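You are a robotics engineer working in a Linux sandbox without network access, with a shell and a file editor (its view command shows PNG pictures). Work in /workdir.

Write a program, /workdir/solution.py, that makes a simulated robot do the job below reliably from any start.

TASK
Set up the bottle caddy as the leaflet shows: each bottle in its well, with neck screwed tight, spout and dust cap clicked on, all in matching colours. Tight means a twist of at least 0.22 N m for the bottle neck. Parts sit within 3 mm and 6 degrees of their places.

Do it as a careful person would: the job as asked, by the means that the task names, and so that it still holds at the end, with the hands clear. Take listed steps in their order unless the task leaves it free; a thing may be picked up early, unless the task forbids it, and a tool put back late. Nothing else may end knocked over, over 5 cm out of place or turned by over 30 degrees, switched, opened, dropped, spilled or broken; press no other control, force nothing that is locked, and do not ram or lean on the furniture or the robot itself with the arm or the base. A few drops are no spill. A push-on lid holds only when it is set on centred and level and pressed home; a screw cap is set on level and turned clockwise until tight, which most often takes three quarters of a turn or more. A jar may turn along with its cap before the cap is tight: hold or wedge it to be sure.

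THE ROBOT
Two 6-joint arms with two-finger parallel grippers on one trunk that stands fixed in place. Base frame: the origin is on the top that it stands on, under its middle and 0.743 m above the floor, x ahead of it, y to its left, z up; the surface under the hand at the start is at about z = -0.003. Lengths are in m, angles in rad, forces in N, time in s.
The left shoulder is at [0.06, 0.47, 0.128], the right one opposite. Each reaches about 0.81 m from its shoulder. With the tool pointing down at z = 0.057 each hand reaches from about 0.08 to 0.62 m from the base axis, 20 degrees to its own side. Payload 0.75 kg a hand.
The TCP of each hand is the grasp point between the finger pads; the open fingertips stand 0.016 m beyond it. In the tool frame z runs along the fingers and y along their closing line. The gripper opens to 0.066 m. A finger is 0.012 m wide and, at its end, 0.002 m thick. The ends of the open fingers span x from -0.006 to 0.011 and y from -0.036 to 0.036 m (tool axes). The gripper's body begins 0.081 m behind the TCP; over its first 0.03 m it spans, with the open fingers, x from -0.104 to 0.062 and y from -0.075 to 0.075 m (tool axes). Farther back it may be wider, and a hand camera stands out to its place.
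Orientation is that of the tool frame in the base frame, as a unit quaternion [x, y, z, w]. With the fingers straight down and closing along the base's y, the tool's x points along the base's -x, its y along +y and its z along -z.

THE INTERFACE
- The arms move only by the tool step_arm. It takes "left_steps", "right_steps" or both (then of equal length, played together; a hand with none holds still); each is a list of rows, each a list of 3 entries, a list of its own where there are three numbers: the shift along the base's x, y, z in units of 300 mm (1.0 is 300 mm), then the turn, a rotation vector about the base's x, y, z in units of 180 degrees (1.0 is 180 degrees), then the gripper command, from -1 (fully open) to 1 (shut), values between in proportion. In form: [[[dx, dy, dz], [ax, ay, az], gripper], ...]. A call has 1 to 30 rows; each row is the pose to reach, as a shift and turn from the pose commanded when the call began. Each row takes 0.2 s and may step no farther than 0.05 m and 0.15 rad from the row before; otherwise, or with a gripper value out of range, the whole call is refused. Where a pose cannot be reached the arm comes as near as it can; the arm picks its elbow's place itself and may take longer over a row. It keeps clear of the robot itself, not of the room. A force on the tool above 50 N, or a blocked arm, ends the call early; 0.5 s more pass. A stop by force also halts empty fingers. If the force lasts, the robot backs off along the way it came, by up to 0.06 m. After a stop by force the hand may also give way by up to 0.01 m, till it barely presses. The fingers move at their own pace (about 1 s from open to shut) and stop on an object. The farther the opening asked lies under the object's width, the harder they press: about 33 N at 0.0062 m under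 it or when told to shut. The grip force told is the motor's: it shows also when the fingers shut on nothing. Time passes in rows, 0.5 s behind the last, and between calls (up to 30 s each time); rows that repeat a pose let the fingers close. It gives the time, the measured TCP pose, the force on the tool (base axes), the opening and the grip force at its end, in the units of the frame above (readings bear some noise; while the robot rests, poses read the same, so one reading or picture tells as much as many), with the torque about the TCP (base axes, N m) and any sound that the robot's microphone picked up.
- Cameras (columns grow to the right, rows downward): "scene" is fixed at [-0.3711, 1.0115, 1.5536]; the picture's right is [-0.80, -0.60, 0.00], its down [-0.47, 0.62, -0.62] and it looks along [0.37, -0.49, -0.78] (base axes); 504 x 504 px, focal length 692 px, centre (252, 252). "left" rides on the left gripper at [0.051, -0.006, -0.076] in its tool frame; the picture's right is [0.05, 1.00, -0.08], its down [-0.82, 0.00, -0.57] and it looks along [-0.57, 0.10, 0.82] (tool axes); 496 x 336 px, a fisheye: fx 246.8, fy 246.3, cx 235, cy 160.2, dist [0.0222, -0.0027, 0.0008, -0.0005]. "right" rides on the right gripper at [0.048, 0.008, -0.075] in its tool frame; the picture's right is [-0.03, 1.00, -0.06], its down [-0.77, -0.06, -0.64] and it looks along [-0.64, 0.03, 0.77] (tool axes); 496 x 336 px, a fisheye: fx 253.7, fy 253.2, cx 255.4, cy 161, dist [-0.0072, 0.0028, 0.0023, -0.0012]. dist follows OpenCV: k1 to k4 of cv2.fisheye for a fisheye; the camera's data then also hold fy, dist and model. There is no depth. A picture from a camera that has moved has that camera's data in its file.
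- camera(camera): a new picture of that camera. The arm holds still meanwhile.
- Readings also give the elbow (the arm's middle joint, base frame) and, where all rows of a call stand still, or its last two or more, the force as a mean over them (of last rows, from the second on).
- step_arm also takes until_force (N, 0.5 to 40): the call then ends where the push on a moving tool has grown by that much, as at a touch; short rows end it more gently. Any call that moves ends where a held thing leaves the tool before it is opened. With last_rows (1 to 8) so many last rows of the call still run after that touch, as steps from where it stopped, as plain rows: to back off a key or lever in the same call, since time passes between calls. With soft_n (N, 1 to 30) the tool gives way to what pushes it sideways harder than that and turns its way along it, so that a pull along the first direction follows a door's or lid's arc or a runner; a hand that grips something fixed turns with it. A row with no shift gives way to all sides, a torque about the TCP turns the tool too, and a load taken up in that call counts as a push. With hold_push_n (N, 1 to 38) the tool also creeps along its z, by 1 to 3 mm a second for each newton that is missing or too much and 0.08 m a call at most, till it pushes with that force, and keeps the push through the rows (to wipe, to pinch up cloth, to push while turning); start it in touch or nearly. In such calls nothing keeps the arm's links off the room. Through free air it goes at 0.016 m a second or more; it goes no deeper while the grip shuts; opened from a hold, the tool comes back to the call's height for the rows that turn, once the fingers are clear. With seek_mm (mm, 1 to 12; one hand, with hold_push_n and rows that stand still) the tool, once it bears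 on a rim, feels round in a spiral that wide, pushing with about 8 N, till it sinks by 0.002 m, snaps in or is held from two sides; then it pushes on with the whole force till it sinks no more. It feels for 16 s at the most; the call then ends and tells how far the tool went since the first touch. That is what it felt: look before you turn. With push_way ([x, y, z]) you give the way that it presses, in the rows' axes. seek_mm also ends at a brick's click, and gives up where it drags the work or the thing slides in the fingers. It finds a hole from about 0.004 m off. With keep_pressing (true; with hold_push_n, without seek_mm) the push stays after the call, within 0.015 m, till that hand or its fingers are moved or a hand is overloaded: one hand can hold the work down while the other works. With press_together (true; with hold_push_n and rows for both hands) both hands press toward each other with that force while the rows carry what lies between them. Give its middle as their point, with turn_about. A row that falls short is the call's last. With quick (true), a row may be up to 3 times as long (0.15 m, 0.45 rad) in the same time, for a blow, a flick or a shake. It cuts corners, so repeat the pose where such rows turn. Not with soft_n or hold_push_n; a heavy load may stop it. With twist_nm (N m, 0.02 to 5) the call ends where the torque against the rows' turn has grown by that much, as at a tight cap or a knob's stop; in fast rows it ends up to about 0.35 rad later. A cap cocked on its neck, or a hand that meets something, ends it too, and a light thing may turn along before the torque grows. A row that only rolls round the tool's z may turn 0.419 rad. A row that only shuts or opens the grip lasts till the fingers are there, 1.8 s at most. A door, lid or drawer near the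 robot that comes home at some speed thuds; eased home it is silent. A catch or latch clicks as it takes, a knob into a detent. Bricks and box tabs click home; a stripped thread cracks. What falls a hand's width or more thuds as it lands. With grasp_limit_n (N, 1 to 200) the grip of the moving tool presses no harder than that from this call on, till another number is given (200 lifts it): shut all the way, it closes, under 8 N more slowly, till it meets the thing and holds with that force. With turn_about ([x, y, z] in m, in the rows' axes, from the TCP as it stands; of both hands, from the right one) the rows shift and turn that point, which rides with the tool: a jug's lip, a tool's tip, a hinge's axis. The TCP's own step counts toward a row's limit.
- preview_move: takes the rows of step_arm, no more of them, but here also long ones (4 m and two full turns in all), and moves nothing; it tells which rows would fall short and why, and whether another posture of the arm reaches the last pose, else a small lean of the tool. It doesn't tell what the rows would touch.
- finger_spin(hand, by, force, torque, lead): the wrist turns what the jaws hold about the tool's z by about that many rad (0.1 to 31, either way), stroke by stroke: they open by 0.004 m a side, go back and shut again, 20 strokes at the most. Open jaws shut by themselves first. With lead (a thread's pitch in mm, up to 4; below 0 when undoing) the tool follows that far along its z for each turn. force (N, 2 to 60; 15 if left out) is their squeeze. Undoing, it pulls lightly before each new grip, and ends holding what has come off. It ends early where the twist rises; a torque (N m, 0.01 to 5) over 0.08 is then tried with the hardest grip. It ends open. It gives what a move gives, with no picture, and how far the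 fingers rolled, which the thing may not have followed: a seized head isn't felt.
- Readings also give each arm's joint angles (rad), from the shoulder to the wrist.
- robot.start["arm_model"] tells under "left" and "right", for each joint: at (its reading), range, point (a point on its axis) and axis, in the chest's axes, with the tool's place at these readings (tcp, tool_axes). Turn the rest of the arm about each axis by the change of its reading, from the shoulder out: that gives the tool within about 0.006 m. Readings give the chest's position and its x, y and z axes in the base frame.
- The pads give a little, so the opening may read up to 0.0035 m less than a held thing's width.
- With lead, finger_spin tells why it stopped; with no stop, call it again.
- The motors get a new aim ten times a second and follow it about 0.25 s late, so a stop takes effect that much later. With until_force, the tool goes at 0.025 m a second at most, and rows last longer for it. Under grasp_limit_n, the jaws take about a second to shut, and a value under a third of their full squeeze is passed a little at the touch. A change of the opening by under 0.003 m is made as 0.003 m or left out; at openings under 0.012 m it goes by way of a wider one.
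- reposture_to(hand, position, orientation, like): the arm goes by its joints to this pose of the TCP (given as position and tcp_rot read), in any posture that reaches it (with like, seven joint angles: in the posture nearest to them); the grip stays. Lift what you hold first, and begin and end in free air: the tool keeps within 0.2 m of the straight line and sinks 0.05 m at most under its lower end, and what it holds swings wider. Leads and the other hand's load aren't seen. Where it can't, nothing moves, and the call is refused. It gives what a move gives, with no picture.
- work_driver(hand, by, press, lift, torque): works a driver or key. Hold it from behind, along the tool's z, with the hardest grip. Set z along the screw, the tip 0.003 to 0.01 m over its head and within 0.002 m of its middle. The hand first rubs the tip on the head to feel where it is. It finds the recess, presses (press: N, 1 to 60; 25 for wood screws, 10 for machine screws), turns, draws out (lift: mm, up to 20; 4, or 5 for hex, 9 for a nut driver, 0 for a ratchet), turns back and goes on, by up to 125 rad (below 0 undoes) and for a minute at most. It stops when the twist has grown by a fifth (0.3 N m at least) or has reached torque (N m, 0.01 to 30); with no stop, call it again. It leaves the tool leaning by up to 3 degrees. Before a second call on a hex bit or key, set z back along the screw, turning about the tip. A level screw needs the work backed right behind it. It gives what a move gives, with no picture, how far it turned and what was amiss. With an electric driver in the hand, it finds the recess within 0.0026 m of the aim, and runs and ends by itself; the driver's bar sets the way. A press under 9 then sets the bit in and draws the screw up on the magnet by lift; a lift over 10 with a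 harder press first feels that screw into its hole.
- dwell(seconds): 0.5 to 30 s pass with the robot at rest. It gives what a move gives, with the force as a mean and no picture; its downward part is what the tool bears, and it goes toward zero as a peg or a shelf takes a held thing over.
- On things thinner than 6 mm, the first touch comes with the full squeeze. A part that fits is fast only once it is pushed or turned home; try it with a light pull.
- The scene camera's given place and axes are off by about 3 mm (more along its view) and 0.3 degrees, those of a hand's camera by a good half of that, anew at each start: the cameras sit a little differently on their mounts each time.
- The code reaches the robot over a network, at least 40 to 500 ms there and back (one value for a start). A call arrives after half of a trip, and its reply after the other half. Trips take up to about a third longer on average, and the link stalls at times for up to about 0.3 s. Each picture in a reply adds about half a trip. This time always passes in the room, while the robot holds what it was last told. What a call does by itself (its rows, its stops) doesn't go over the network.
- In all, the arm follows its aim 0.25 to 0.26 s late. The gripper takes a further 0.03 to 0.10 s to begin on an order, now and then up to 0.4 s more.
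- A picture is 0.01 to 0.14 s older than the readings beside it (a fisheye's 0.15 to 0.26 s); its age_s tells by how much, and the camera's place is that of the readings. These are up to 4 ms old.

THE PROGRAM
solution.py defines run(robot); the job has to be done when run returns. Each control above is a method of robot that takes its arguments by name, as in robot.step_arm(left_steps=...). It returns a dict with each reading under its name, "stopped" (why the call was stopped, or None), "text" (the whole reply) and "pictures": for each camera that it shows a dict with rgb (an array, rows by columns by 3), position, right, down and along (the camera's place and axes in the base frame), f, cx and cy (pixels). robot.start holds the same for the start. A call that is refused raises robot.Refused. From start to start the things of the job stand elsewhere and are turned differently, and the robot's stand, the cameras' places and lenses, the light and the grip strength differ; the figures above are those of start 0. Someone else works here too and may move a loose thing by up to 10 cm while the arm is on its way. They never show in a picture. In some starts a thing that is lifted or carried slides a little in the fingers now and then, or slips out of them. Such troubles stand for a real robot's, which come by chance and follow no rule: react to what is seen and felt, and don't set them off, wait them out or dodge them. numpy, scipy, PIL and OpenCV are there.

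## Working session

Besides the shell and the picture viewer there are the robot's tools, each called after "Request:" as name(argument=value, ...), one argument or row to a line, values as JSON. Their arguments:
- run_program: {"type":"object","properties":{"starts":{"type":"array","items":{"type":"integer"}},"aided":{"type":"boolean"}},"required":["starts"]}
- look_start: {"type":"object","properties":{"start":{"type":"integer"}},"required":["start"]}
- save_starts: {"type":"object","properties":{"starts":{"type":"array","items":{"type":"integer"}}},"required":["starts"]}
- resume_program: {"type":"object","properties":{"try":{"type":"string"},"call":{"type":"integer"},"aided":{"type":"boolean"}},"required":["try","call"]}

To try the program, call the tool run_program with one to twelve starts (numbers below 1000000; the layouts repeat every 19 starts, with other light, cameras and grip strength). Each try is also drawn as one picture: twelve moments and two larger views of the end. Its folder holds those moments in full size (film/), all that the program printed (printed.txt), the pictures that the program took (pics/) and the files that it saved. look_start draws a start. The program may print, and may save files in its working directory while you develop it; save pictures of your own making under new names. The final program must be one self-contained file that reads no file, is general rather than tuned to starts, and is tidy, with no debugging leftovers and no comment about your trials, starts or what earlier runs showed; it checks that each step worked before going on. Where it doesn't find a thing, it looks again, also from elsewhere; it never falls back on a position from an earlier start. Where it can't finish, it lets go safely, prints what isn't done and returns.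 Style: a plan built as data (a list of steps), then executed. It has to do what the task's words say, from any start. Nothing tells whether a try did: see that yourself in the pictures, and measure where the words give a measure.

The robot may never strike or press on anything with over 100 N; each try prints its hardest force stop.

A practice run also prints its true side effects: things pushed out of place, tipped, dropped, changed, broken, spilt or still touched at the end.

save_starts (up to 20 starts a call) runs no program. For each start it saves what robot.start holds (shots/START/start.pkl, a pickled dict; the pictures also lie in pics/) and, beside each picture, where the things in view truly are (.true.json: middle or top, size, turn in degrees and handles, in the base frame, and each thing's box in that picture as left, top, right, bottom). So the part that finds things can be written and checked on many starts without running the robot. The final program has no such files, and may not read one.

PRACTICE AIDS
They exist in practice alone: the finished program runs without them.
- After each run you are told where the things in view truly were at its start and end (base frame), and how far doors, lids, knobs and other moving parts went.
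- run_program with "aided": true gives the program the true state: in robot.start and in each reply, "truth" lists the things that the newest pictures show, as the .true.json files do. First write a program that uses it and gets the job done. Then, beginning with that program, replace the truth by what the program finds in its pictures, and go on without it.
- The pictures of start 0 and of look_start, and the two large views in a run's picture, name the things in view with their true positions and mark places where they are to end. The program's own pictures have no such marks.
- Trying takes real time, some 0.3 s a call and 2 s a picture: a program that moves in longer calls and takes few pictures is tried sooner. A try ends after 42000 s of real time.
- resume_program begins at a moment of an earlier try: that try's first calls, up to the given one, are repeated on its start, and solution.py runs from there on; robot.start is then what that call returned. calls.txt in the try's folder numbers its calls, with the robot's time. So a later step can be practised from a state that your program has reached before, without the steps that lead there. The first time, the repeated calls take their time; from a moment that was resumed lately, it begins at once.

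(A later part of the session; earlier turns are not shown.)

```bash
cd /workdir && cat src/70_handling.py src/80_job.py src/90_plan.py
```

```text
# ---------------------------------------------------------------- taking and leaving parts

def same_turn(thing, found):
    """The pose found, but a round thing keeps its turn about its axis."""
    return found.pose if thing.kind in ("bottle", "caddy") else frame(found.axis, thing.pose[:3, 1], found.pose[:3, 3])


class Handling(Hands):
    """Takes, carries and sets down parts."""

    def refit(self, thing, views, others, spread, reaches=(4, 2, 1), axes=np.eye(3)):
        """The thing's pose as these views show it."""
        found, score = fit(thing, views, others, spread, reaches, axes)
        note("    refit", thing, len(views), round(score, 2), ((found.centre - thing.centre) @ axes / MM).round(1), (gap(found.pose, thing.pose)[1] @ axes / DEG).round(1), snap(found, views[-1], others))
        if score < FOUND / 2:
            raise Setback(f"the {thing} is not where it should be")
        return same_turn(thing, found)

    def close_in(self, part, choice):
        """Brings the open fingers round the part, correcting the way by pictures."""
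        arm, views = choice.arm, []
        arm.opening = FULL_OPENING
        self.come_over(arm, part.pose @ choice.tool @ shift(-Z * 0.06))
        arm.opening = choice.opening
        self.reach(arm, part.pose @ choice.tool @ shift(-Z * 0.06))
        others, spread = self.room.others(part), STANDING if abs(part.axis[2]) > 0.998 else LYING
        for back, reaches in ((0.022, (9, 5, 2, 1)), (0.0, (4, 2, 1))):
            views.append(self.look(arm))
            part.pose = self.refit(part, views, others, spread, reaches)
            note("      open end", part.kind == "cap" and open_end(part, views, others))
            if part.kind == "cap" and not back and part not in self.room.fitted and open_end(part, views, others) < 0:
                part.pose = flipped(part).pose
                raise Surprise(f"the {part} lies the other way round")
            arm.settle(shift(Z * 4 * MM) @ part.pose @ choice.tool @ shift(-Z * back))
        part.pose = self.refit(part, [views[-1], self.look(arm)], others, spread)
        if length(gap(part.pose @ choice.tool, arm.pose)[0][:2]) > 2 * MM:
            arm.settle(shift(Z * 4 * MM) @ part.pose @ choice.tool)
        arm.lower(part.pose @ choice.tool)
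        if length(gap(part.pose @ choice.tool, arm.pose)[0] * [1, 1, 0.6]) > 4 * MM:
            raise Setback(f"the fingers did not get round the {part}")

    def take(self, part, choice):
        arm, part.pose = choice.arm, choice.place
        tips = carry(part.pose @ choice.tool, hand_bulk(choice.opening)[:, :3])
        lift = max(0, 3.8 * MM - tips[:, 2].min() + part.bottom)
        choice = choice._replace(tool=shift(lift * part.pose[2, :3]) @ choice.tool)
        self.close_in(part, choice)
        arm.grip(0.0, grasp_limit_n=CARRYING[part.kind].squeeze)
        arm.load, arm.hold, arm.match = part, inverse(choice.tool), SURE
        note("    took", part, arm.width / MM, CARRYING[part.kind].width * part.size, arm.read("grasp_force"), lift / MM, arm.read("force"))
        arm.line(shift(Z * 0.05) @ arm.tool(arm.meant))
        self.check_hold(arm)

    def check_hold(self, arm, *others):
        """Measures how the part sits in the hand. Returns the view."""
        part, view = arm.load, self.look(arm)
        if not holds_on(arm):
            raise Setback(f"the {part} is not in the hand")
        held, axes, pivot = part.at(part.pose), view.tool[:3, :3], view.tool @ shift(Z * 8 * MM)
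        if part.kind == "cap":
            held.shape = squashed(part.shape, np.clip(1 - arm.width / (CARRYING["cap"].width * MM * part.size), 0, 0.4))
        found, score = fit(held, [view], others, IN_HAND, (4, 2, 1, 0.6), axes)
        if score < 0.7 * arm.match:
            guesses = pivot @ turn(Y, np.array([0, -20, 20]) * DEG) @ inverse(pivot) @ part.pose
            slid = best_of(fit(held.at(guess), [view], others, SLID, (9, 5, 2, 1, 0.6), axes) for guess in guesses)
            note("    slid?", score, slid[1], arm.match)
            if slid[1] > max(score + 0.15, 0.75 * arm.match):
                found, score = slid
        note("    hold", part, round(score, 2), ((found.centre - part.centre) @ axes / MM).round(1), (gap(found.pose, part.pose)[1] @ axes / DEG).round(1), snap(found, view, others))
        if score > FOUND / 2:
            part.pose, arm.match = same_turn(part, found), max(score, 0.9 * arm.match)
        view.hold = arm.hold = inverse(view.tool) @ part.pose
        return view

    def let_go(self, arm, opening, part=None):
        """Opens the fingers and draws them back; first sideways, off the part, if that has gone along with one of them."""
        if arm.load:
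            arm.load.pose, arm.load = arm.pose @ arm.hold, None
        arm.grip(opening)
        tool = arm.tool(arm.meant)
        if part:
            found, score = fit(part, [self.look(arm)], self.room.others(part), [2, 9, 2, 4, 2, 2, 0], (10, 5, 2, 1), tool[:3, :3])
            aside = carry(inverse(arm.pose), found.centre)[1]
            note("    released", score, aside / MM)
            if score > FOUND and abs(aside) > 4.5 * MM:
                arm.line(tool @ shift(Y * 0.75 * aside), 0.2, free=False)
        arm.line(tool @ shift(-Z * 0.04))

    def put_down(self, choice):
        arm, part = choice.arm, choice.arm.load
        place = choice.place @ choice.tool @ arm.hold
        self.come_over(arm, shift(Z * 0.03) @ place @ inverse(arm.hold))
        self.reach(arm, shift(Z * 0.03) @ place @ inverse(arm.hold))
        self.check_hold(arm)
        arm.line(shift(Z * 0.007) @ place @ inverse(arm.hold))
        arm.lower(shift(-Z * 0.003) @ place @ inverse(arm.hold))
        self.let_go(arm, choice.opening, part)
        part.pose = self.refit(part, [self.look(arm)], self.room.others(part), LYING, (6, 3, 1))

    def fetch(self, part):
        """Gets the part into a hand that can take it to its seat. Returns how."""
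        for _ in range(4):
            transfer = Transfer(self.room, self.arms, part)
            if self.busy.load is not part:
                self.take(part, transfer.taking())
            choice = transfer.leaving(self.busy)
            if np.allclose(choice.place, self.room.seat(part)):
                return choice
            self.put_down(choice)
        raise Setback(f"no hand got the {part} in a fitting grip")

    def enter(self, arm, place, aside):
        """Lines the held part up over what takes it, and lowers it. Returns whether it is seen to go in."""
        part = arm.load
        base, others = self.room.base(part)
        offset, depth, loose = inverse(base.pose) @ place, SEATS[part.kind].depth * MM * part.size, SEATS[part.kind].loose * MM
        for height, reaches in ((0.016, (9, 5, 2, 1)), (0.008, (4, 2, 1)), (0.004, (3, 1.5, 1))):
            base.pose = self.refit(base, [self.check_hold(arm, base)], others, IN_CADDY, reaches)
            seat = shift(aside) @ base.pose @ offset
            arm.settle(shift(Z * (depth + height)) @ seat @ inverse(arm.hold), arm.hold[:3, 3])
        hold = arm.hold
        for height in np.linspace(depth, loose - 3 * MM, 2 + int(depth / 0.014))[1:]:
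            arm.lower(shift(Z * height) @ seat @ inverse(hold))
            if self.link.snapped:
                self.room.fastened.append(part)
                break
            self.check_hold(arm, base)
            miss, rest = gap(part.pose, seat)[0], max(height, loose)
            note("    in", height / MM, (miss / MM).round(1), np.arccos(part.axis[2].clip(-1, 1)) / DEG, truly(self, part))
            if miss[2] > rest + min(0.62 * (depth - rest), 9 * MM) or length(miss[:2]) > 6 * MM:
                arm.line(shift(Z * (depth + 0.025)) @ seat @ inverse(hold))
                return False
        return True
# ---------------------------------------------------------------- the job

TIGHT = 0.38  # N m: the 0.22 that the neck needs, the wrist's own friction and a margin
PITCH = 4.0 * MM


class Job(Handling):
    """The actions of the plan. Each raises Setback unless it has found that it worked."""

    def clear(self, part):
        """Moves the part to open ground if the bottles would later be in the way of taking it."""
        now, later = Transfer(self.room, self.arms, part), Transfer(self.room, self.arms, part)
        later.things = later.things + [self.room.base(Thing(part.kind, colour, part.pose, part.size))[0] for colour in COLOURS]
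        if clearance(part.centre[None], np.zeros(1), later.things[-4:], 0.2) > 0.11:
            return
        waiting = min(choice.cost for choice in later.takings(later.fitting) + later.takings(later.relaying))
        choice = min(now.takings(later.relaying), key=lambda choice: choice.cost)
        note("    clear", part, waiting, choice.cost)
        if choice.cost < min(waiting - 2, TOO_AWKWARD):
            self.take(part, choice)
            self.put_down(later.setting_down(choice.arm))

    def insert(self, part):
        """Sets the part into its well, its ring or the part below it."""
        if part in self.room.fitted:
            return
        choice = self.fetch(part)
        arm, place = choice.arm, choice.place @ choice.tool @ choice.arm.hold
        above = shift(Z * (SEATS[part.kind].depth + 30) * MM) @ place @ inverse(arm.hold)
        self.come_over(arm, above)
        self.reach(arm, above)
        if not any(self.enter(arm, place, aside) for aside in [np.zeros(3), *(COMPASS[::8] * 1.6 * MM)]):
            raise Setback(f"the {part} does not go in")
        self.let_go(arm, choice.opening, part)
        self.check_seat(part, [self.look(arm)], SEATS[part.kind].loose * MM)

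    def check_seat(self, part, views, loose):
        """Makes sure that the part sits centred and level on what takes it, no higher than it may."""
        self.room.fitted = [other for other in self.room.fitted if other is not part]
        base, others = self.room.base(part)
        seat = self.refit(base, views, others, IN_CADDY, (6, 3, 1)) @ inverse(base.pose) @ self.room.seat(part)
        guesses, others = [part, part.at(shift(Z * loose) @ seat)], [base, *(thing for thing in others if thing is not part)]
        found, score = best_of(fit(guess, views, others, [3, 3, 5, 2, 2, 3, 0], (6, 3, 1)) for guess in guesses)
        miss = found.centre - part.at(seat).centre
        note("    seated", round(score, 2), (miss / MM).round(1), np.arccos(found.axis[2].clip(-1, 1)) / DEG, snap(found, views[0], [base]), truly(self, part))
        if (score < PLAIN or length(miss[:2]) > 4.5 * MM or abs(miss[2] - loose / 2) > loose / 2 + 4.5 * MM
                or found.axis[2] < np.cos(9 * DEG)):
            raise Setback(f"the {part} does not sit right")
        part.pose = pose(seat[:3, :3], found.centre - Z * part.height / 2)
        self.room.follow_caddy(views)
        self.room.fitted.append(part)

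    def tighten(self, part):
        """Turns the neck clockwise, stroke by stroke, till it resists with the torque asked for."""
        choice, arc = Approach(self.room, self.arms, part, FASTENING["neck"]).turning()
        arm, rise = choice.arm, PITCH * part.size / (2 * np.pi)

        def swing(angle, rise, **options):
            tool, angles = arm.tool(arm.meant), np.linspace(0, angle, 2 + int(abs(angle) / 0.1))[1:]
            screw = shift(np.outer(angles * rise, Z)) @ turn(Z, angles)
            arm.glide(arm.joints_for(tool @ inverse(choice.tool) @ screw @ choice.tool), free=False, **options)

        def turned():
            return (0.3 - gap(arm.pose, part.pose @ choice.tool)[1][2]) % (2 * np.pi) - 0.3

        self.close_in(part, choice)
        for _ in range(2 + int(15 / arc)):
            arm.grip(0.0, grasp_limit_n=FASTENING["neck"].squeeze)
            with suppress(Setback):
                swing(-arc, rise, twist_nm=0.2)
            note("      stroke", turned(), arc, arm.twist, arm.width / MM, ((arm.pose @ inverse(choice.tool) - part.pose)[:3, 3] / MM).round(1))
            while arm.twist < TIGHT and turned() < arc - 0.1 and arm.width > 42 * MM * part.size:
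                swing(-0.04 if arm.twist > 0.2 else -0.08, rise)
                note("      inch", turned(), arm.twist, arm.width / MM)
            tight = arm.twist >= TIGHT and arm.width > 42 * MM * part.size
            part.pose = shift(-Z * turned() * rise) @ part.pose
            arm.start_anew()
            if tight:
                self.let_go(arm, FULL_OPENING, part)
                return self.check_seat(part, [self.look(arm)], 0)
            arm.grip(FULL_OPENING)
            swing(turned(), 0)
            part.pose = self.refit(part, [self.look(arm)], self.room.others(part), STANDING)
            arm.settle(part.pose @ choice.tool)
        raise Setback(f"the {part} does not get tight")

    def click(self, part):
        """Presses the part down till it is heard to snap home."""
        choice = Approach(self.room, self.arms, part, FASTENING[part.kind]).pressing()
        self.close_in(part, choice)
        choice.arm.grip(0.0, grasp_limit_n=FASTENING[part.kind].squeeze)
        if choice.arm.push_till_snap():
            self.room.fastened.append(part)
        self.let_go(choice.arm, choice.opening)
        note("    clicked", truly(self, part))
        if part not in self.room.fastened:
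            raise Setback(f"the {part} did not click")

    def perform(self, action, part):
        if part in self.room.fastened:
            return
        if self.busy.load not in (None, part):
            raise Setback(f"a hand still holds the {self.busy.load}")
        if part in self.room.lost:
            self.survey()
        if part in self.room.lost:
            raise Setback(f"the {part} is nowhere to be seen")
        getattr(self, action)(part)

    def free_hands(self):
        """Sets down what a hand holds, and opens it."""
        for arm in self.arms:
            for _ in range(3):
                if holds_on(arm):
                    with suppress(Setback):
                        self.put_down(Transfer(self.room, self.arms, arm.load).setting_down(arm))
            if not holds_on(arm) and arm.opening == 0:
                with suppress(Setback):
                    self.let_go(arm, min(FULL_OPENING, arm.width + 0.014))

    def recover(self, part, thorough):
        """After a setback: frees the hands, and sees where the part is and whether it is on its seat."""
        self.busy.shunned = self.busy.shunned[-3:] + [self.busy.pose]
        self.free_hands()
        if part in self.room.fastened:
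            return
        self.room.fitted = [other for other in self.room.fitted if other is not part]
        if thorough:
            self.survey()
        views = self.locate(part)
        if part not in self.room.lost and length(gap(part.pose, self.room.seat(part))[0]) < 0.025:
            self.check_seat(part, views, SEATS[part.kind].loose * MM)

    def withdraw(self):
        self.free_hands()
        self.travel(self.busy, stance(self.busy, *HOME))
# ---------------------------------------------------------------- the plan

Step = namedtuple("Step", "stage action kind colour")
LEAFLET = {"bottle": ["insert"], "neck": ["insert", "tighten"], "spout": ["insert", "click"],
           "cap": ["insert", "click"], "jigger": ["insert"]}
PLAN = [Step(0, "clear", kind, colour) for kind, colour in PARTS if kind != "bottle"] + [
    Step(stage, action, kind, colour) for stage, (wanted, actions) in enumerate(LEAFLET.items(), 1)
    for kind, colour in PARTS if kind == wanted for action in actions]
ATTEMPTS = 8


def execute(job, plan):
    """Works through the plan and returns the steps not done. After a setback a part waits till its stage's end."""
    todo, undone, setbacks = list(plan), [], Counter()
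    while todo:
        step = todo[0]
        part = job.room.parts[step.kind, step.colour]
        note("STEP", step.action, part, checkpoint(job) if step.stage else "")
        try:
            job.perform(step.action, part)
            todo.remove(step)
        except Setback as setback:
            print(f"{step.action} {part}: {setback}")
            note("SETBACK", step.action, part, setback)
            setbacks[step.stage, part] += 1
            count = setbacks[step.stage, part]
            if isinstance(setback, Surprise) and count < ATTEMPTS:
                continue
            with suppress(Setback):
                job.recover(part, thorough=count % 3 == 2)
            own = [s for s in plan if s._replace(action=step.action) == step]
            todo = [s for s in todo if s not in own]
            if count < (ATTEMPTS if step.stage else 2):
                todo = sorted(todo + own, key=lambda s: s.stage)
            elif step.stage:
                undone += own[own.index(step):] + [s for s in todo if s.colour == step.colour]
                todo = [s for s in todo if s not in undone]
    return undone


def run(robot):
    job, undone = Job(robot), [step for step in PLAN if step.stage]
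    try:
        job.survey()
        undone = execute(job, PLAN)
        job.withdraw()
    except Setback as setback:
        print(setback)
    print("Not done: " + ", ".join(f"{s.action} {s.colour} {s.kind}" for s in undone) if undone else "The caddy is set up.")
```

```bash
cd /workdir && cat src/30_view.py src/40_calib.py src/45_sight.py src/55_parts.py
```

```text
# ---------------------------------------------------------------- pictures

def wedge(*levels):
    """The planes round some rectangles, each given as z, least and most x, least and most y in mm."""
    corners = [[x, y, z] for z, *sides in levels for x in sides[:2] for y in sides[2:]]
    return np.resize(np.unique(ConvexHull(np.multiply(corners, MM)).equations.round(6), axis=0), (12, 4))


FINGER = np.array([wedge((16, -2, 9, 0, 2), (-30, -20, 21, 3, 21), (-62, -32, 32, 5, 33)),
                   wedge((-46, -24, 27, 20, 52), (-85, -24, 27, 5, 52)),
                   wedge((-77, -45, 20, -40, 80), (-105, -120, 20, -40, 80))])


def camera_pose(picture):
    axes = np.column_stack([picture["right"], picture["down"], picture["along"]])
    return pose(Rotation.from_matrix(axes).as_matrix(), picture["position"])


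class View:
    """A hand camera's picture, with the arm's state when it was taken."""

    def __init__(self, arm, picture):
        self.arm, self.rgb, self.width = arm, picture["rgb"], arm.width
        self.focal = np.array([picture["f"], picture["fy"]])
        self.centre = np.array([picture["cx"], picture["cy"]]) - 0.5
        self.lens = np.append(np.array(picture["dist"])[::-1], 1)
        self.reading = arm.joints_for(shift(arm.footing) @ camera_pose(picture) @ inverse(arm.told_mount))
        self.patches, self.load, self.hold = {}, arm.load, arm.hold
        self.place()

    def place(self):
        self.tool = self.arm.tool(self.reading + self.arm.offset)
        self.pose = self.tool @ self.arm.mount

    @property
    def eye(self):
        return self.pose[:3, 3]

    def pixels(self, local):
        """Where points given in the camera's frame show."""
        radius = length(local[..., :2]) + 1e-12
        angle = np.arctan2(radius, local[..., 2])
        bent = angle * np.polyval(self.lens, np.minimum(angle, 1.3) ** 2)
        return local[..., :2] * (bent / radius)[..., None] * self.focal + self.centre

    def project(self, points):
        return self.pixels((points - self.eye) @ self.pose[:3, :3])

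    def bearings(self, pixels):
        """Unit rays through pixels, in the camera's frame."""
        flat = (pixels - self.centre) / self.focal
        angle = bent = length(flat) + 1e-12
        for _ in range(4):
            angle = bent / np.polyval(self.lens, np.minimum(angle, 1.3) ** 2)
        return np.concatenate([flat * (np.sin(angle) / bent)[..., None], np.cos(angle)[..., None]], -1)

    def rays(self, pixels):
        return self.bearings(pixels) @ self.pose[:3, :3].T

    def in_field(self, pixels, margin=2):
        inside = ((pixels > margin) & (pixels < np.array(self.rgb.shape[1::-1]) - 1 - margin)).all(-1)
        return inside & (length((pixels - self.centre) / self.focal) < 1.04)

    def to_fingers(self, rays, grown=0.5 * MM):
        """How far each ray runs till it meets the camera's own gripper."""
        eye, rays = self.arm.mount[:3, 3], rays @ self.tool[:3, :3]
        return np.min([entry(FINGER, eye * mirror - Y * self.width / 2, rays * mirror, grown).min(0)
                       for mirror in ([1, 1, 1], [1, -1, 1])], 0)

    def sees(self, points, things=(), grown=1.5 * MM):
        """Which points are in the picture, with neither the fingers nor these things in front of them."""
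        rays, distance = unit(points - self.eye), length(points - self.eye)
        seen = self.in_field(self.project(points))
        seen[seen] = self.to_fingers(rays[seen]) > distance[seen]
        for thing in things:
            thing = thing.at(self.tool @ self.hold) if thing is self.load else thing
            near = seen & (length(np.cross(rays, thing.centre - self.eye)) < thing.reach)
            if near.any():
                seen[near] = thing.entry(self.eye, rays[near], grown).min(0) > distance[near]
        return seen

    def clear_mask(self):
        rows, columns = np.indices(self.rgb.shape[:2])[:, 2::4, 2::4]
        pixels = np.column_stack([columns.ravel(), rows.ravel()])
        clear = self.in_field(pixels, 0) & np.isinf(self.to_fingers(self.rays(pixels), 2 * MM))
        return np.kron(clear.reshape(rows.shape), np.ones((4, 4), np.uint8))

    def colours(self, pixels):
        """The white-balanced colours at any pixels, whole or not."""
        flat = np.resize(pixels.astype(np.float32), (pixels.size // 2048 + 1, 1024, 2))
        found = cv2.remap(self.rgb, flat, None, cv2.INTER_LINEAR, borderMode=cv2.BORDER_REPLICATE)
        return found.reshape(-1, 3)[:pixels.size // 2].reshape(pixels.shape[:-1] + (3,)) * self.arm.balance
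# ---------------------------------------------------------------- calibration

def match_features(views):
    """Picture number and bearing of every feature, and the pairs of features that look alike."""
    sift = cv2.SIFT_create(nfeatures=900, contrastThreshold=0.012, enable_precise_upscale=True)
    bearings, looks = [], []
    for view in views:
        keys, look = sift.detectAndCompute(cv2.cvtColor(view.rgb, cv2.COLOR_RGB2GRAY), view.clear_mask())
        look = np.zeros((0, 128), np.float32) if look is None else look
        bearings.append(view.bearings(np.array([key.pt for key in keys]).reshape(-1, 2)))
        looks.append(np.sqrt(look / (look.sum(1, keepdims=True) + 1e-9)))
    first = np.cumsum([0] + [len(look) for look in looks])
    pairs = []
    for i, j in itertools.combinations([k for k, look in enumerate(looks) if len(look) > 1], 2):
        unlike = 1 - looks[i] @ looks[j].T
        best, nearest = unlike.argmin(1), np.partition(unlike, 1, axis=1)
        good = np.flatnonzero((nearest[:, 0] < 0.6 * nearest[:, 1]) & (unlike.argmin(0)[best] == np.arange(len(best))))
        pairs.append(np.column_stack([good + first[i], best[good] + first[j]]))
    return np.repeat(np.arange(len(views)), np.diff(first)), np.vstack(bearings), np.vstack(pairs)


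def intersect(eyes, rays, track):
    """The point nearest to the rays of each track, and by what angle each ray misses its point."""
    across = np.eye(3) - rays[:, :, None] * rays[:, None, :]
    gather = coo_matrix((np.ones(len(track)), (track, np.arange(len(track))))).tocsr()
    normal = (gather @ across.reshape(-1, 9)).reshape(-1, 3, 3) + 1e-9 * np.eye(3)
    points = np.linalg.solve(normal, (gather @ dot(across, eyes[:, None]))[..., None])[..., 0]
    return points, unit(points[track] - eyes) - rays


def mount_from_fingertips(arm, views):
    """The camera's mount, shifted so that the corners of the open fingertips lie where the pictures show them."""
    view, inward = views[0], np.array([1, -1])
    tips = np.array([8.3, 0, 16]) * MM - np.outer(inward, Y) * (np.mean([v.width for v in views]) / 2 + 0.25 * MM)
    patch = np.stack(np.meshgrid(*[np.arange(-24, 24, 0.25)] * 2), -1)
    corners = []
    for expected, way in zip(view.pixels(carry(inverse(arm.told_mount), tips)), inward):
        grey = cv2.GaussianBlur(np.mean([v.colours(expected + patch).mean(2) for v in views], 0), (0, 0), 1)
        finger = patch[grey < np.percentile(grey, [2, 70]).mean()]
        corners.append(expected + finger[np.argsort(finger @ [way, -1])[-6:]].mean(0))
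    step = solve(lambda x: view.pixels(carry(inverse(shift(x) @ arm.told_mount), tips)) - corners,
                 np.zeros(3), [3 * MM] * 3, [100] * 3, 0.3)
    note("tips", (step / MM).round(1), (view.pixels(carry(inverse(shift(step) @ arm.told_mount), tips)) - corners).ravel().round(1))
    return shift(step) @ arm.told_mount


def calibrate(arms, views):
    """Finds the joint offsets and camera mounts under which the pictures agree. Returns the points seen."""
    source, bearings, pairs = match_features(views)
    owner = np.array([arms.index(view.arm) for view in views])
    readings = np.array([view.reading for view in views])
    spread = np.tile(np.r_[np.array([0.7, 0.7, 0.7, 4, 3, 3]) * DEG, [0.05 * MM] * 3, [0.3 * DEG] * 3, [2 * MM] * 3], 2)
    mounts = [mount_from_fingertips(arm, [view for view in views if view.arm is arm]) for arm in arms]

    def sights(x, features):
        cameras = np.empty((len(views), 4, 4))
        for k, (arm, own) in enumerate(zip(arms, x.reshape(2, 15))):
            tools = shift(own[12:] - arm.footing) @ arm.tool(readings[owner == k] + own[:6])
            cameras[owner == k] = nudged(tools, own[6:12]) @ mounts[k]
        cameras = cameras[source[features]]
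        return cameras[:, :3, 3], dot(cameras[:, :3, :3], bearings[features, None])

    def skew_miss(x):
        (eye_a, ray_a), (eye_b, ray_b) = sights(x, pairs[:, 0]), sights(x, pairs[:, 1])
        base = unit(eye_b - eye_a)
        side_a, side_b = np.cross(base, ray_a), np.cross(base, ray_b)
        return (dot(side_a, ray_b) / np.sqrt(dot(side_a, side_a) + dot(side_b, side_b) + 1e-9))[:, None]

    def agreeing(x, limit):
        points, miss = intersect(*sights(x, pairs.ravel()), np.arange(pairs.size) // 2)
        return pairs[(length(miss).reshape(-1, 2).max(1) < limit) & (length(points) < 2)]

    x = np.zeros(30)
    pairs = agreeing(x, 8 * DEG)
    x = solve(skew_miss, x, spread, np.geomspace(0.08, 0.003, 12), 0.004)
    pairs = agreeing(x, 0.006)
    label = connected_components(coo_matrix((np.ones(len(pairs)), pairs.T), (len(source),) * 2), directed=False)[1]
    features = np.unique(pairs)
    for limit in (0.03, 0.008, 0.005):
        track = np.unique(label[features], return_inverse=True)[1]
        features = features[length(intersect(*sights(x, features), track)[1]) < limit]
        features = features[np.bincount(label[features])[label[features]] > 1]
        if len(features) < 300:
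            raise Setback("the pictures show too little to calibrate the arms")
        track = np.unique(label[features], return_inverse=True)[1]
        x = solve(lambda x: intersect(*sights(x, features), track)[1], x, spread, [0.003] * 2, 0.003)
    for arm, own, mount in zip(arms, x.reshape(2, 15), mounts):
        arm.meant = arm.meant + own[:6] - arm.offset
        arm.offset, arm.mount, arm.footing = own[:6], nudged(np.eye(4), own[6:12]) @ mount, own[12:]
    for view in views:
        view.place()
    points, miss = intersect(*sights(x, features), track)
    note("calib", len(pairs), (owner[source[pairs[:, 0]]] != owner[source[pairs[:, 1]]]).sum(), len(features), np.median(length(miss)) * 230, "\n", (x.reshape(2, 15) / np.r_[[DEG] * 6, [MM] * 3, [DEG] * 3, [MM] * 3]).round(2))
    return points[np.bincount(track) > 2]
# ---------------------------------------------------------------- fitting shapes to pictures

# Hue and its leeway in degrees, and the saturations between which a colour begins to count.
TINTS = {"green": (108, 30, 0.15, 0.5), "orange": (27, 11, 0.35, 0.85), "red": (-5, 14, 0.25, 0.65),
         "yellow": (47, 11, 0.35, 0.85), "copper": (14, 16, 0.35, 0.75), "walnut": (18, 14, 0.1, 0.35),
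         "beech": (26, 9, 0.2, 0.6), "white": (0, 999, 0.4, 0.05)}
Edges = namedtuple("Edges", "view points pixels normals coloured")


def likeness(rgb, colour):
    """From 0 to 1, how much these white-balanced pixels look like the colour."""
    hue, leeway, pale, vivid = TINTS[colour]
    hsv = cv2.cvtColor(rgb.astype(np.float32).reshape(1, -1, 3), cv2.COLOR_RGB2HSV).reshape(rgb.shape)
    off = np.abs((hsv[..., 0] - hue + 180) % 360 - 180) / leeway
    return np.exp(-off ** 3) * ((hsv[..., 1] - pale) / (vivid - pale)).clip(0, 1) * ((hsv[..., 2] - 15) / 30).clip(0, 1)


def outline(thing, view, others):
    """The edges of the thing that the view should show. Normals point away from the coloured side."""
    shape, eye = thing.shape, thing.local(view.eye)
    lines = shape.edges(eye)
    crease = np.arange(len(lines))[::-1] < shape.creases
    seen = entry(shape.planes, eye, unit(lines[:, :3] - eye), -0.4 * MM).min(0) > length(lines[:, :3] - eye)
    points, ways, crease = lines[seen, :3], lines[seen, 3:], crease[seen]
    aside = unit(np.cross(points - eye, ways)) * MM

    def beside(offset):
        """0 for nothing, 1 for a plain and 2 for a coloured piece, so many mm to the side of each point."""
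        hit = entry(shape.planes, eye, unit(points + offset * aside - eye))
        return np.isfinite(hit.min(0)) * (1 + shape.coloured[hit.argmin(0)])

    behind, ahead = beside(-0.45), beside(0.45)
    aside[ahead > behind] *= -1
    coloured = (behind == 2) != (ahead == 2)
    keep = np.where(coloured, beside(-2.5 * length(eye) / view.focal[0] / MM) == 2, (behind != ahead) | crease)
    keep[keep] = view.sees(thing.world(points[keep]), others)
    for other in (other for other in others if other.colour == thing.colour and other.shape.coloured.any()):
        coloured &= np.isinf(other.entry(view.eye, unit(thing.world(points) - view.eye), MM)[other.shape.coloured]).all(0)
    pixels, along, out = [view.project(thing.world((points + step)[keep])) for step in (0, ways * 1e-4, aside)]
    normals = unit(along - pixels)[:, ::-1] * [1, -1]
    normals *= np.sign(dot(normals, out - pixels))[:, None]
    return Edges(view, points[keep], pixels, normals, coloured[keep])


def feel(edges, colour, reach):
    """How many pixels along each normal the picture's edge lies, and from 0 to 1 how distinct it is."""
    steps = np.arange(-int(2 * reach) - 4, int(2 * reach) + 5) / 2
    line = edges.pixels[:, None] + steps[:, None] * edges.normals[:, None]
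    along = edges.normals[:, None, ::-1] * [0.7, -0.7]
    strip = edges.view.colours(np.array([line - along, line + along])).mean(0)
    change = length(strip[:, 5:-1] + strip[:, 4:-2] - strip[:, 2:-4] - strip[:, 1:-5]) / (strip.mean((1, 2))[:, None] + 30)
    like = likeness(strip, colour)
    strength = np.where(edges.coloured[:, None], 2.6 * np.sqrt(change * (like[:, :-6] - like[:, 6:]).clip(0)), 1.6 * change)
    peak = (change[:, 1:-1] >= change[:, :-2]) & (change[:, 1:-1] > change[:, 2:])
    strength = strength[:, 1:-1] * peak
    rows, best = np.arange(len(strip)), (strength * (1 - 0.6 * (steps[4:-4] / reach) ** 2)).argmax(1)
    before, at, after = [change[rows, best + k] for k in range(3)]
    fine = ((after - before) / (4 * at - 2 * before - 2 * after + 1e-9)).clip(-0.5, 0.5)
    return steps[4 + best] + fine / 2, strength[rows, best].clip(0, 1)


def fit(thing, views, others, spread, reaches=(8, 4, 2, 1), axes=np.eye(3)):
    """Moves the thing till its edges meet those in the pictures, looking so many mm far in each round.

    spread is how sure its pose is: mm along and degrees about the axes, then percent of its size.
    Returns the moved thing and the share of its outline that the pictures confirm.
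    """
    pivot, x, score = pose(axes, thing.centre), np.zeros(7), 0.0
    spread, hung = np.multiply(spread, [MM] * 3 + [DEG] * 3 + [0.01]) + 1e-7, inverse(pivot) @ thing.pose

    def moved(x):
        return Thing(thing.kind, thing.colour, nudged(pivot, x[:6]) @ hung, thing.size * (1 + x[6]), thing.shape)

    def misses(x):
        guess = moved(x)
        return np.concatenate([(dot(e.view.project(guess.world(e.points)) - e.pixels, e.normals) - offset)
                               for e, offset, _ in felt])[:, None]

    for reach in reaches:
        outlines = [e for e in (outline(moved(x), view, others) for view in views) if len(e.points) > 4]
        if not outlines:
            return thing, 0.0
        spans = [max(2.0, reach * MM * e.view.focal[0] / length(thing.centre - e.view.eye)) for e in outlines]
        felt = [(e, *feel(e, thing.colour, span)) for e, span in zip(outlines, spans)]
        strength = np.concatenate([s for _, _, s in felt])
        x = solve(misses, x, spread, np.mean(spans) * np.array([1.0, 0.45]), 0.6 * np.mean(spans) / (strength[:, None] + 1e-3))
    coloured = np.concatenate([e.coloured for e in outlines]) + 0.3
    return moved(x), (coloured * strength / (1 + (misses(x)[:, 0] / 1.1) ** 4)).sum() / (coloured.sum() + 8)


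def best_of(matches):
    return max(matches, key=lambda match: match[1])
# ---------------------------------------------------------------- finding the parts

# How each kind of part can rest on a top: the angle of its axis from the vertical. The first is the usual one.
RESTS = {"bottle": (0, 90), "jigger": (0, 88, 180), "neck": (0, 112, 90, 180), "spout": (90, 107, 71, 0), "cap": (91.5, 0, 180)}
PARTS = [(kind, colour) for kind in RESTS for colour in (["copper"] if kind == "jigger" else COLOURS)]
FOUND, PLAIN, SURE = 0.3, 0.38, 0.58  # the least scores of a thing that is there, that is in plain view, that is no other thing

# How sure a pose is, as fit takes it: of a thing just sighted, of a known one, and between the pads (in tool axes).
FLAT = [10, 10, 2, 0.5, 0.5, 30, 0]
STANDING, LYING, IN_CADDY = [5, 5, 3, 0.12, 0.12, 6, 0], [6, 6, 3, 2, 2, 15, 0], [4, 4, 2, 0.1, 0.1, 2, 0]
IN_HAND, SLID = [1.5, 0.4, 1.5, 0.6, 4, 0.6, 0], [9, 0.4, 9, 0.6, 20, 0.6, 0]


def nearest(views, point, others, count):
    """The views that show the point from nearest by."""
    return sorted((v for v in views if v.sees(point[None], others)[0]), key=lambda v: length(v.eye - point))[:count]


def resting(part, tilt, yaw, spot):
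    """The part as it rests on a top, with its middle above the spot."""
    part = part.at(turn(Z, yaw) @ turn(Y, tilt * DEG))
    low = np.append(part.centre[:2], part.bottom)
    return part.at(shift(spot - low) @ part.pose)


def flipped(part):
    return part.at(part.pose @ shift(Z * part.height) @ turn(Y, np.pi))


def patches(view, colour):
    """The ray to the middle and the solid angle of each patch of a colour in the picture."""
    if colour not in view.patches:
        like = likeness(cv2.GaussianBlur(view.rgb, (0, 0), 0.8) * view.arm.balance, colour) * view.clear_mask()
        found = []
        for level in (0.42, 0.56, 0.7):
            mask = cv2.morphologyEx((like > level).astype(np.uint8), cv2.MORPH_OPEN, np.ones((3, 3)))
            _, _, stats, middles = cv2.connectedComponentsWithStats(cv2.morphologyEx(mask, cv2.MORPH_CLOSE, np.ones((7, 7))))
            found.append(np.column_stack([middles, stats[:, 4] / view.focal.prod()])[1:])
        view.patches[colour] = np.vstack(found)
    return view.rays(view.patches[colour][:, :2]), view.patches[colour][:, 2]


def sightings(part, views, others, count):
    """Level shifts that take the resting part to where most pictures show a patch of its colour and size."""
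    sections = part.shape.pieces[part.shape.coloured].reshape(-1, 6)
    radii, heights = breadth(sections, COMPASS[::6]).max(1) * part.size, sections[:, 2]
    middle, area = part.world(Z * np.average(heights, weights=radii)), 2 * radii.mean() * np.ptp(heights) * part.size
    spots, sources = [], []
    for k, view in enumerate(views):
        rays, angles = patches(view, part.colour)
        distance = (middle[2] - view.eye[2]) / rays[:, 2].clip(None, -0.01)
        points, share = view.eye + rays * distance[:, None], angles * distance ** 2 / area
        good = (distance < 0.6) & (share > 0.15) & (share < 2.6) & view.sees(points, others, 0)
        spots += list((points + unit(rays * [1, 1, 0]) * 0.02 * (part.kind == "bottle"))[good])
        sources += [k] * good.sum()
    spots, sources, found = np.reshape(spots, (-1, 3)), np.array(sources), []
    while len(spots) and len(found) < count:
        near = np.exp(-(length(spots[:, None] - spots) / (0.4 * part.reach + 3 * MM)) ** 2)
        near = near[sum(near[sources == k].max(0) for k in set(sources)).argmax()]
        found.append(np.average(spots, 0, near) - middle)
        spots, sources = spots[near < 0.05], sources[near < 0.05]
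    return found


def colour_share(part, views, others):
    """How much of the part's coloured surface shows its colour."""
    shares = [0.0]
    for edges in (outline(part, view, others) for view in views):
        inside = (edges.pixels - 3 * edges.normals)[edges.coloured]
        shares += list(likeness(edges.view.colours(inside), part.colour) > 0.25) if len(inside) else []
    return np.mean(shares)


def open_end(cap, views, others):
    """Above 0 where the cap's foot is its open end: that end is the wider one, and it is not evenly shaded."""
    scores = [fit(guess, views, others, LYING, (3, 2, 1))[1] for guess in (cap, flipped(cap))]
    disc, vote = np.kron([[1.5], [3.1], [4.6]], COMPASS[::2]) * MM, 2 * (scores[0] - scores[1])
    for view, (height, sign) in itertools.product(views, [(0, 1), (cap.shape.height, -1)]):
        end = cap.world(Z * height)
        if sign * unit(end - view.eye) @ cap.axis > 0.4 and length(end - view.eye) < 0.17 and view.sees(end[None], others)[0]:
            dark, light = np.percentile(view.colours(view.project(cap.world(Z * height + disc))).max(1), [12, 88])
            vote += sign * (0.72 - dark / (light + 1e-6)) / len(views)
    return vote
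```

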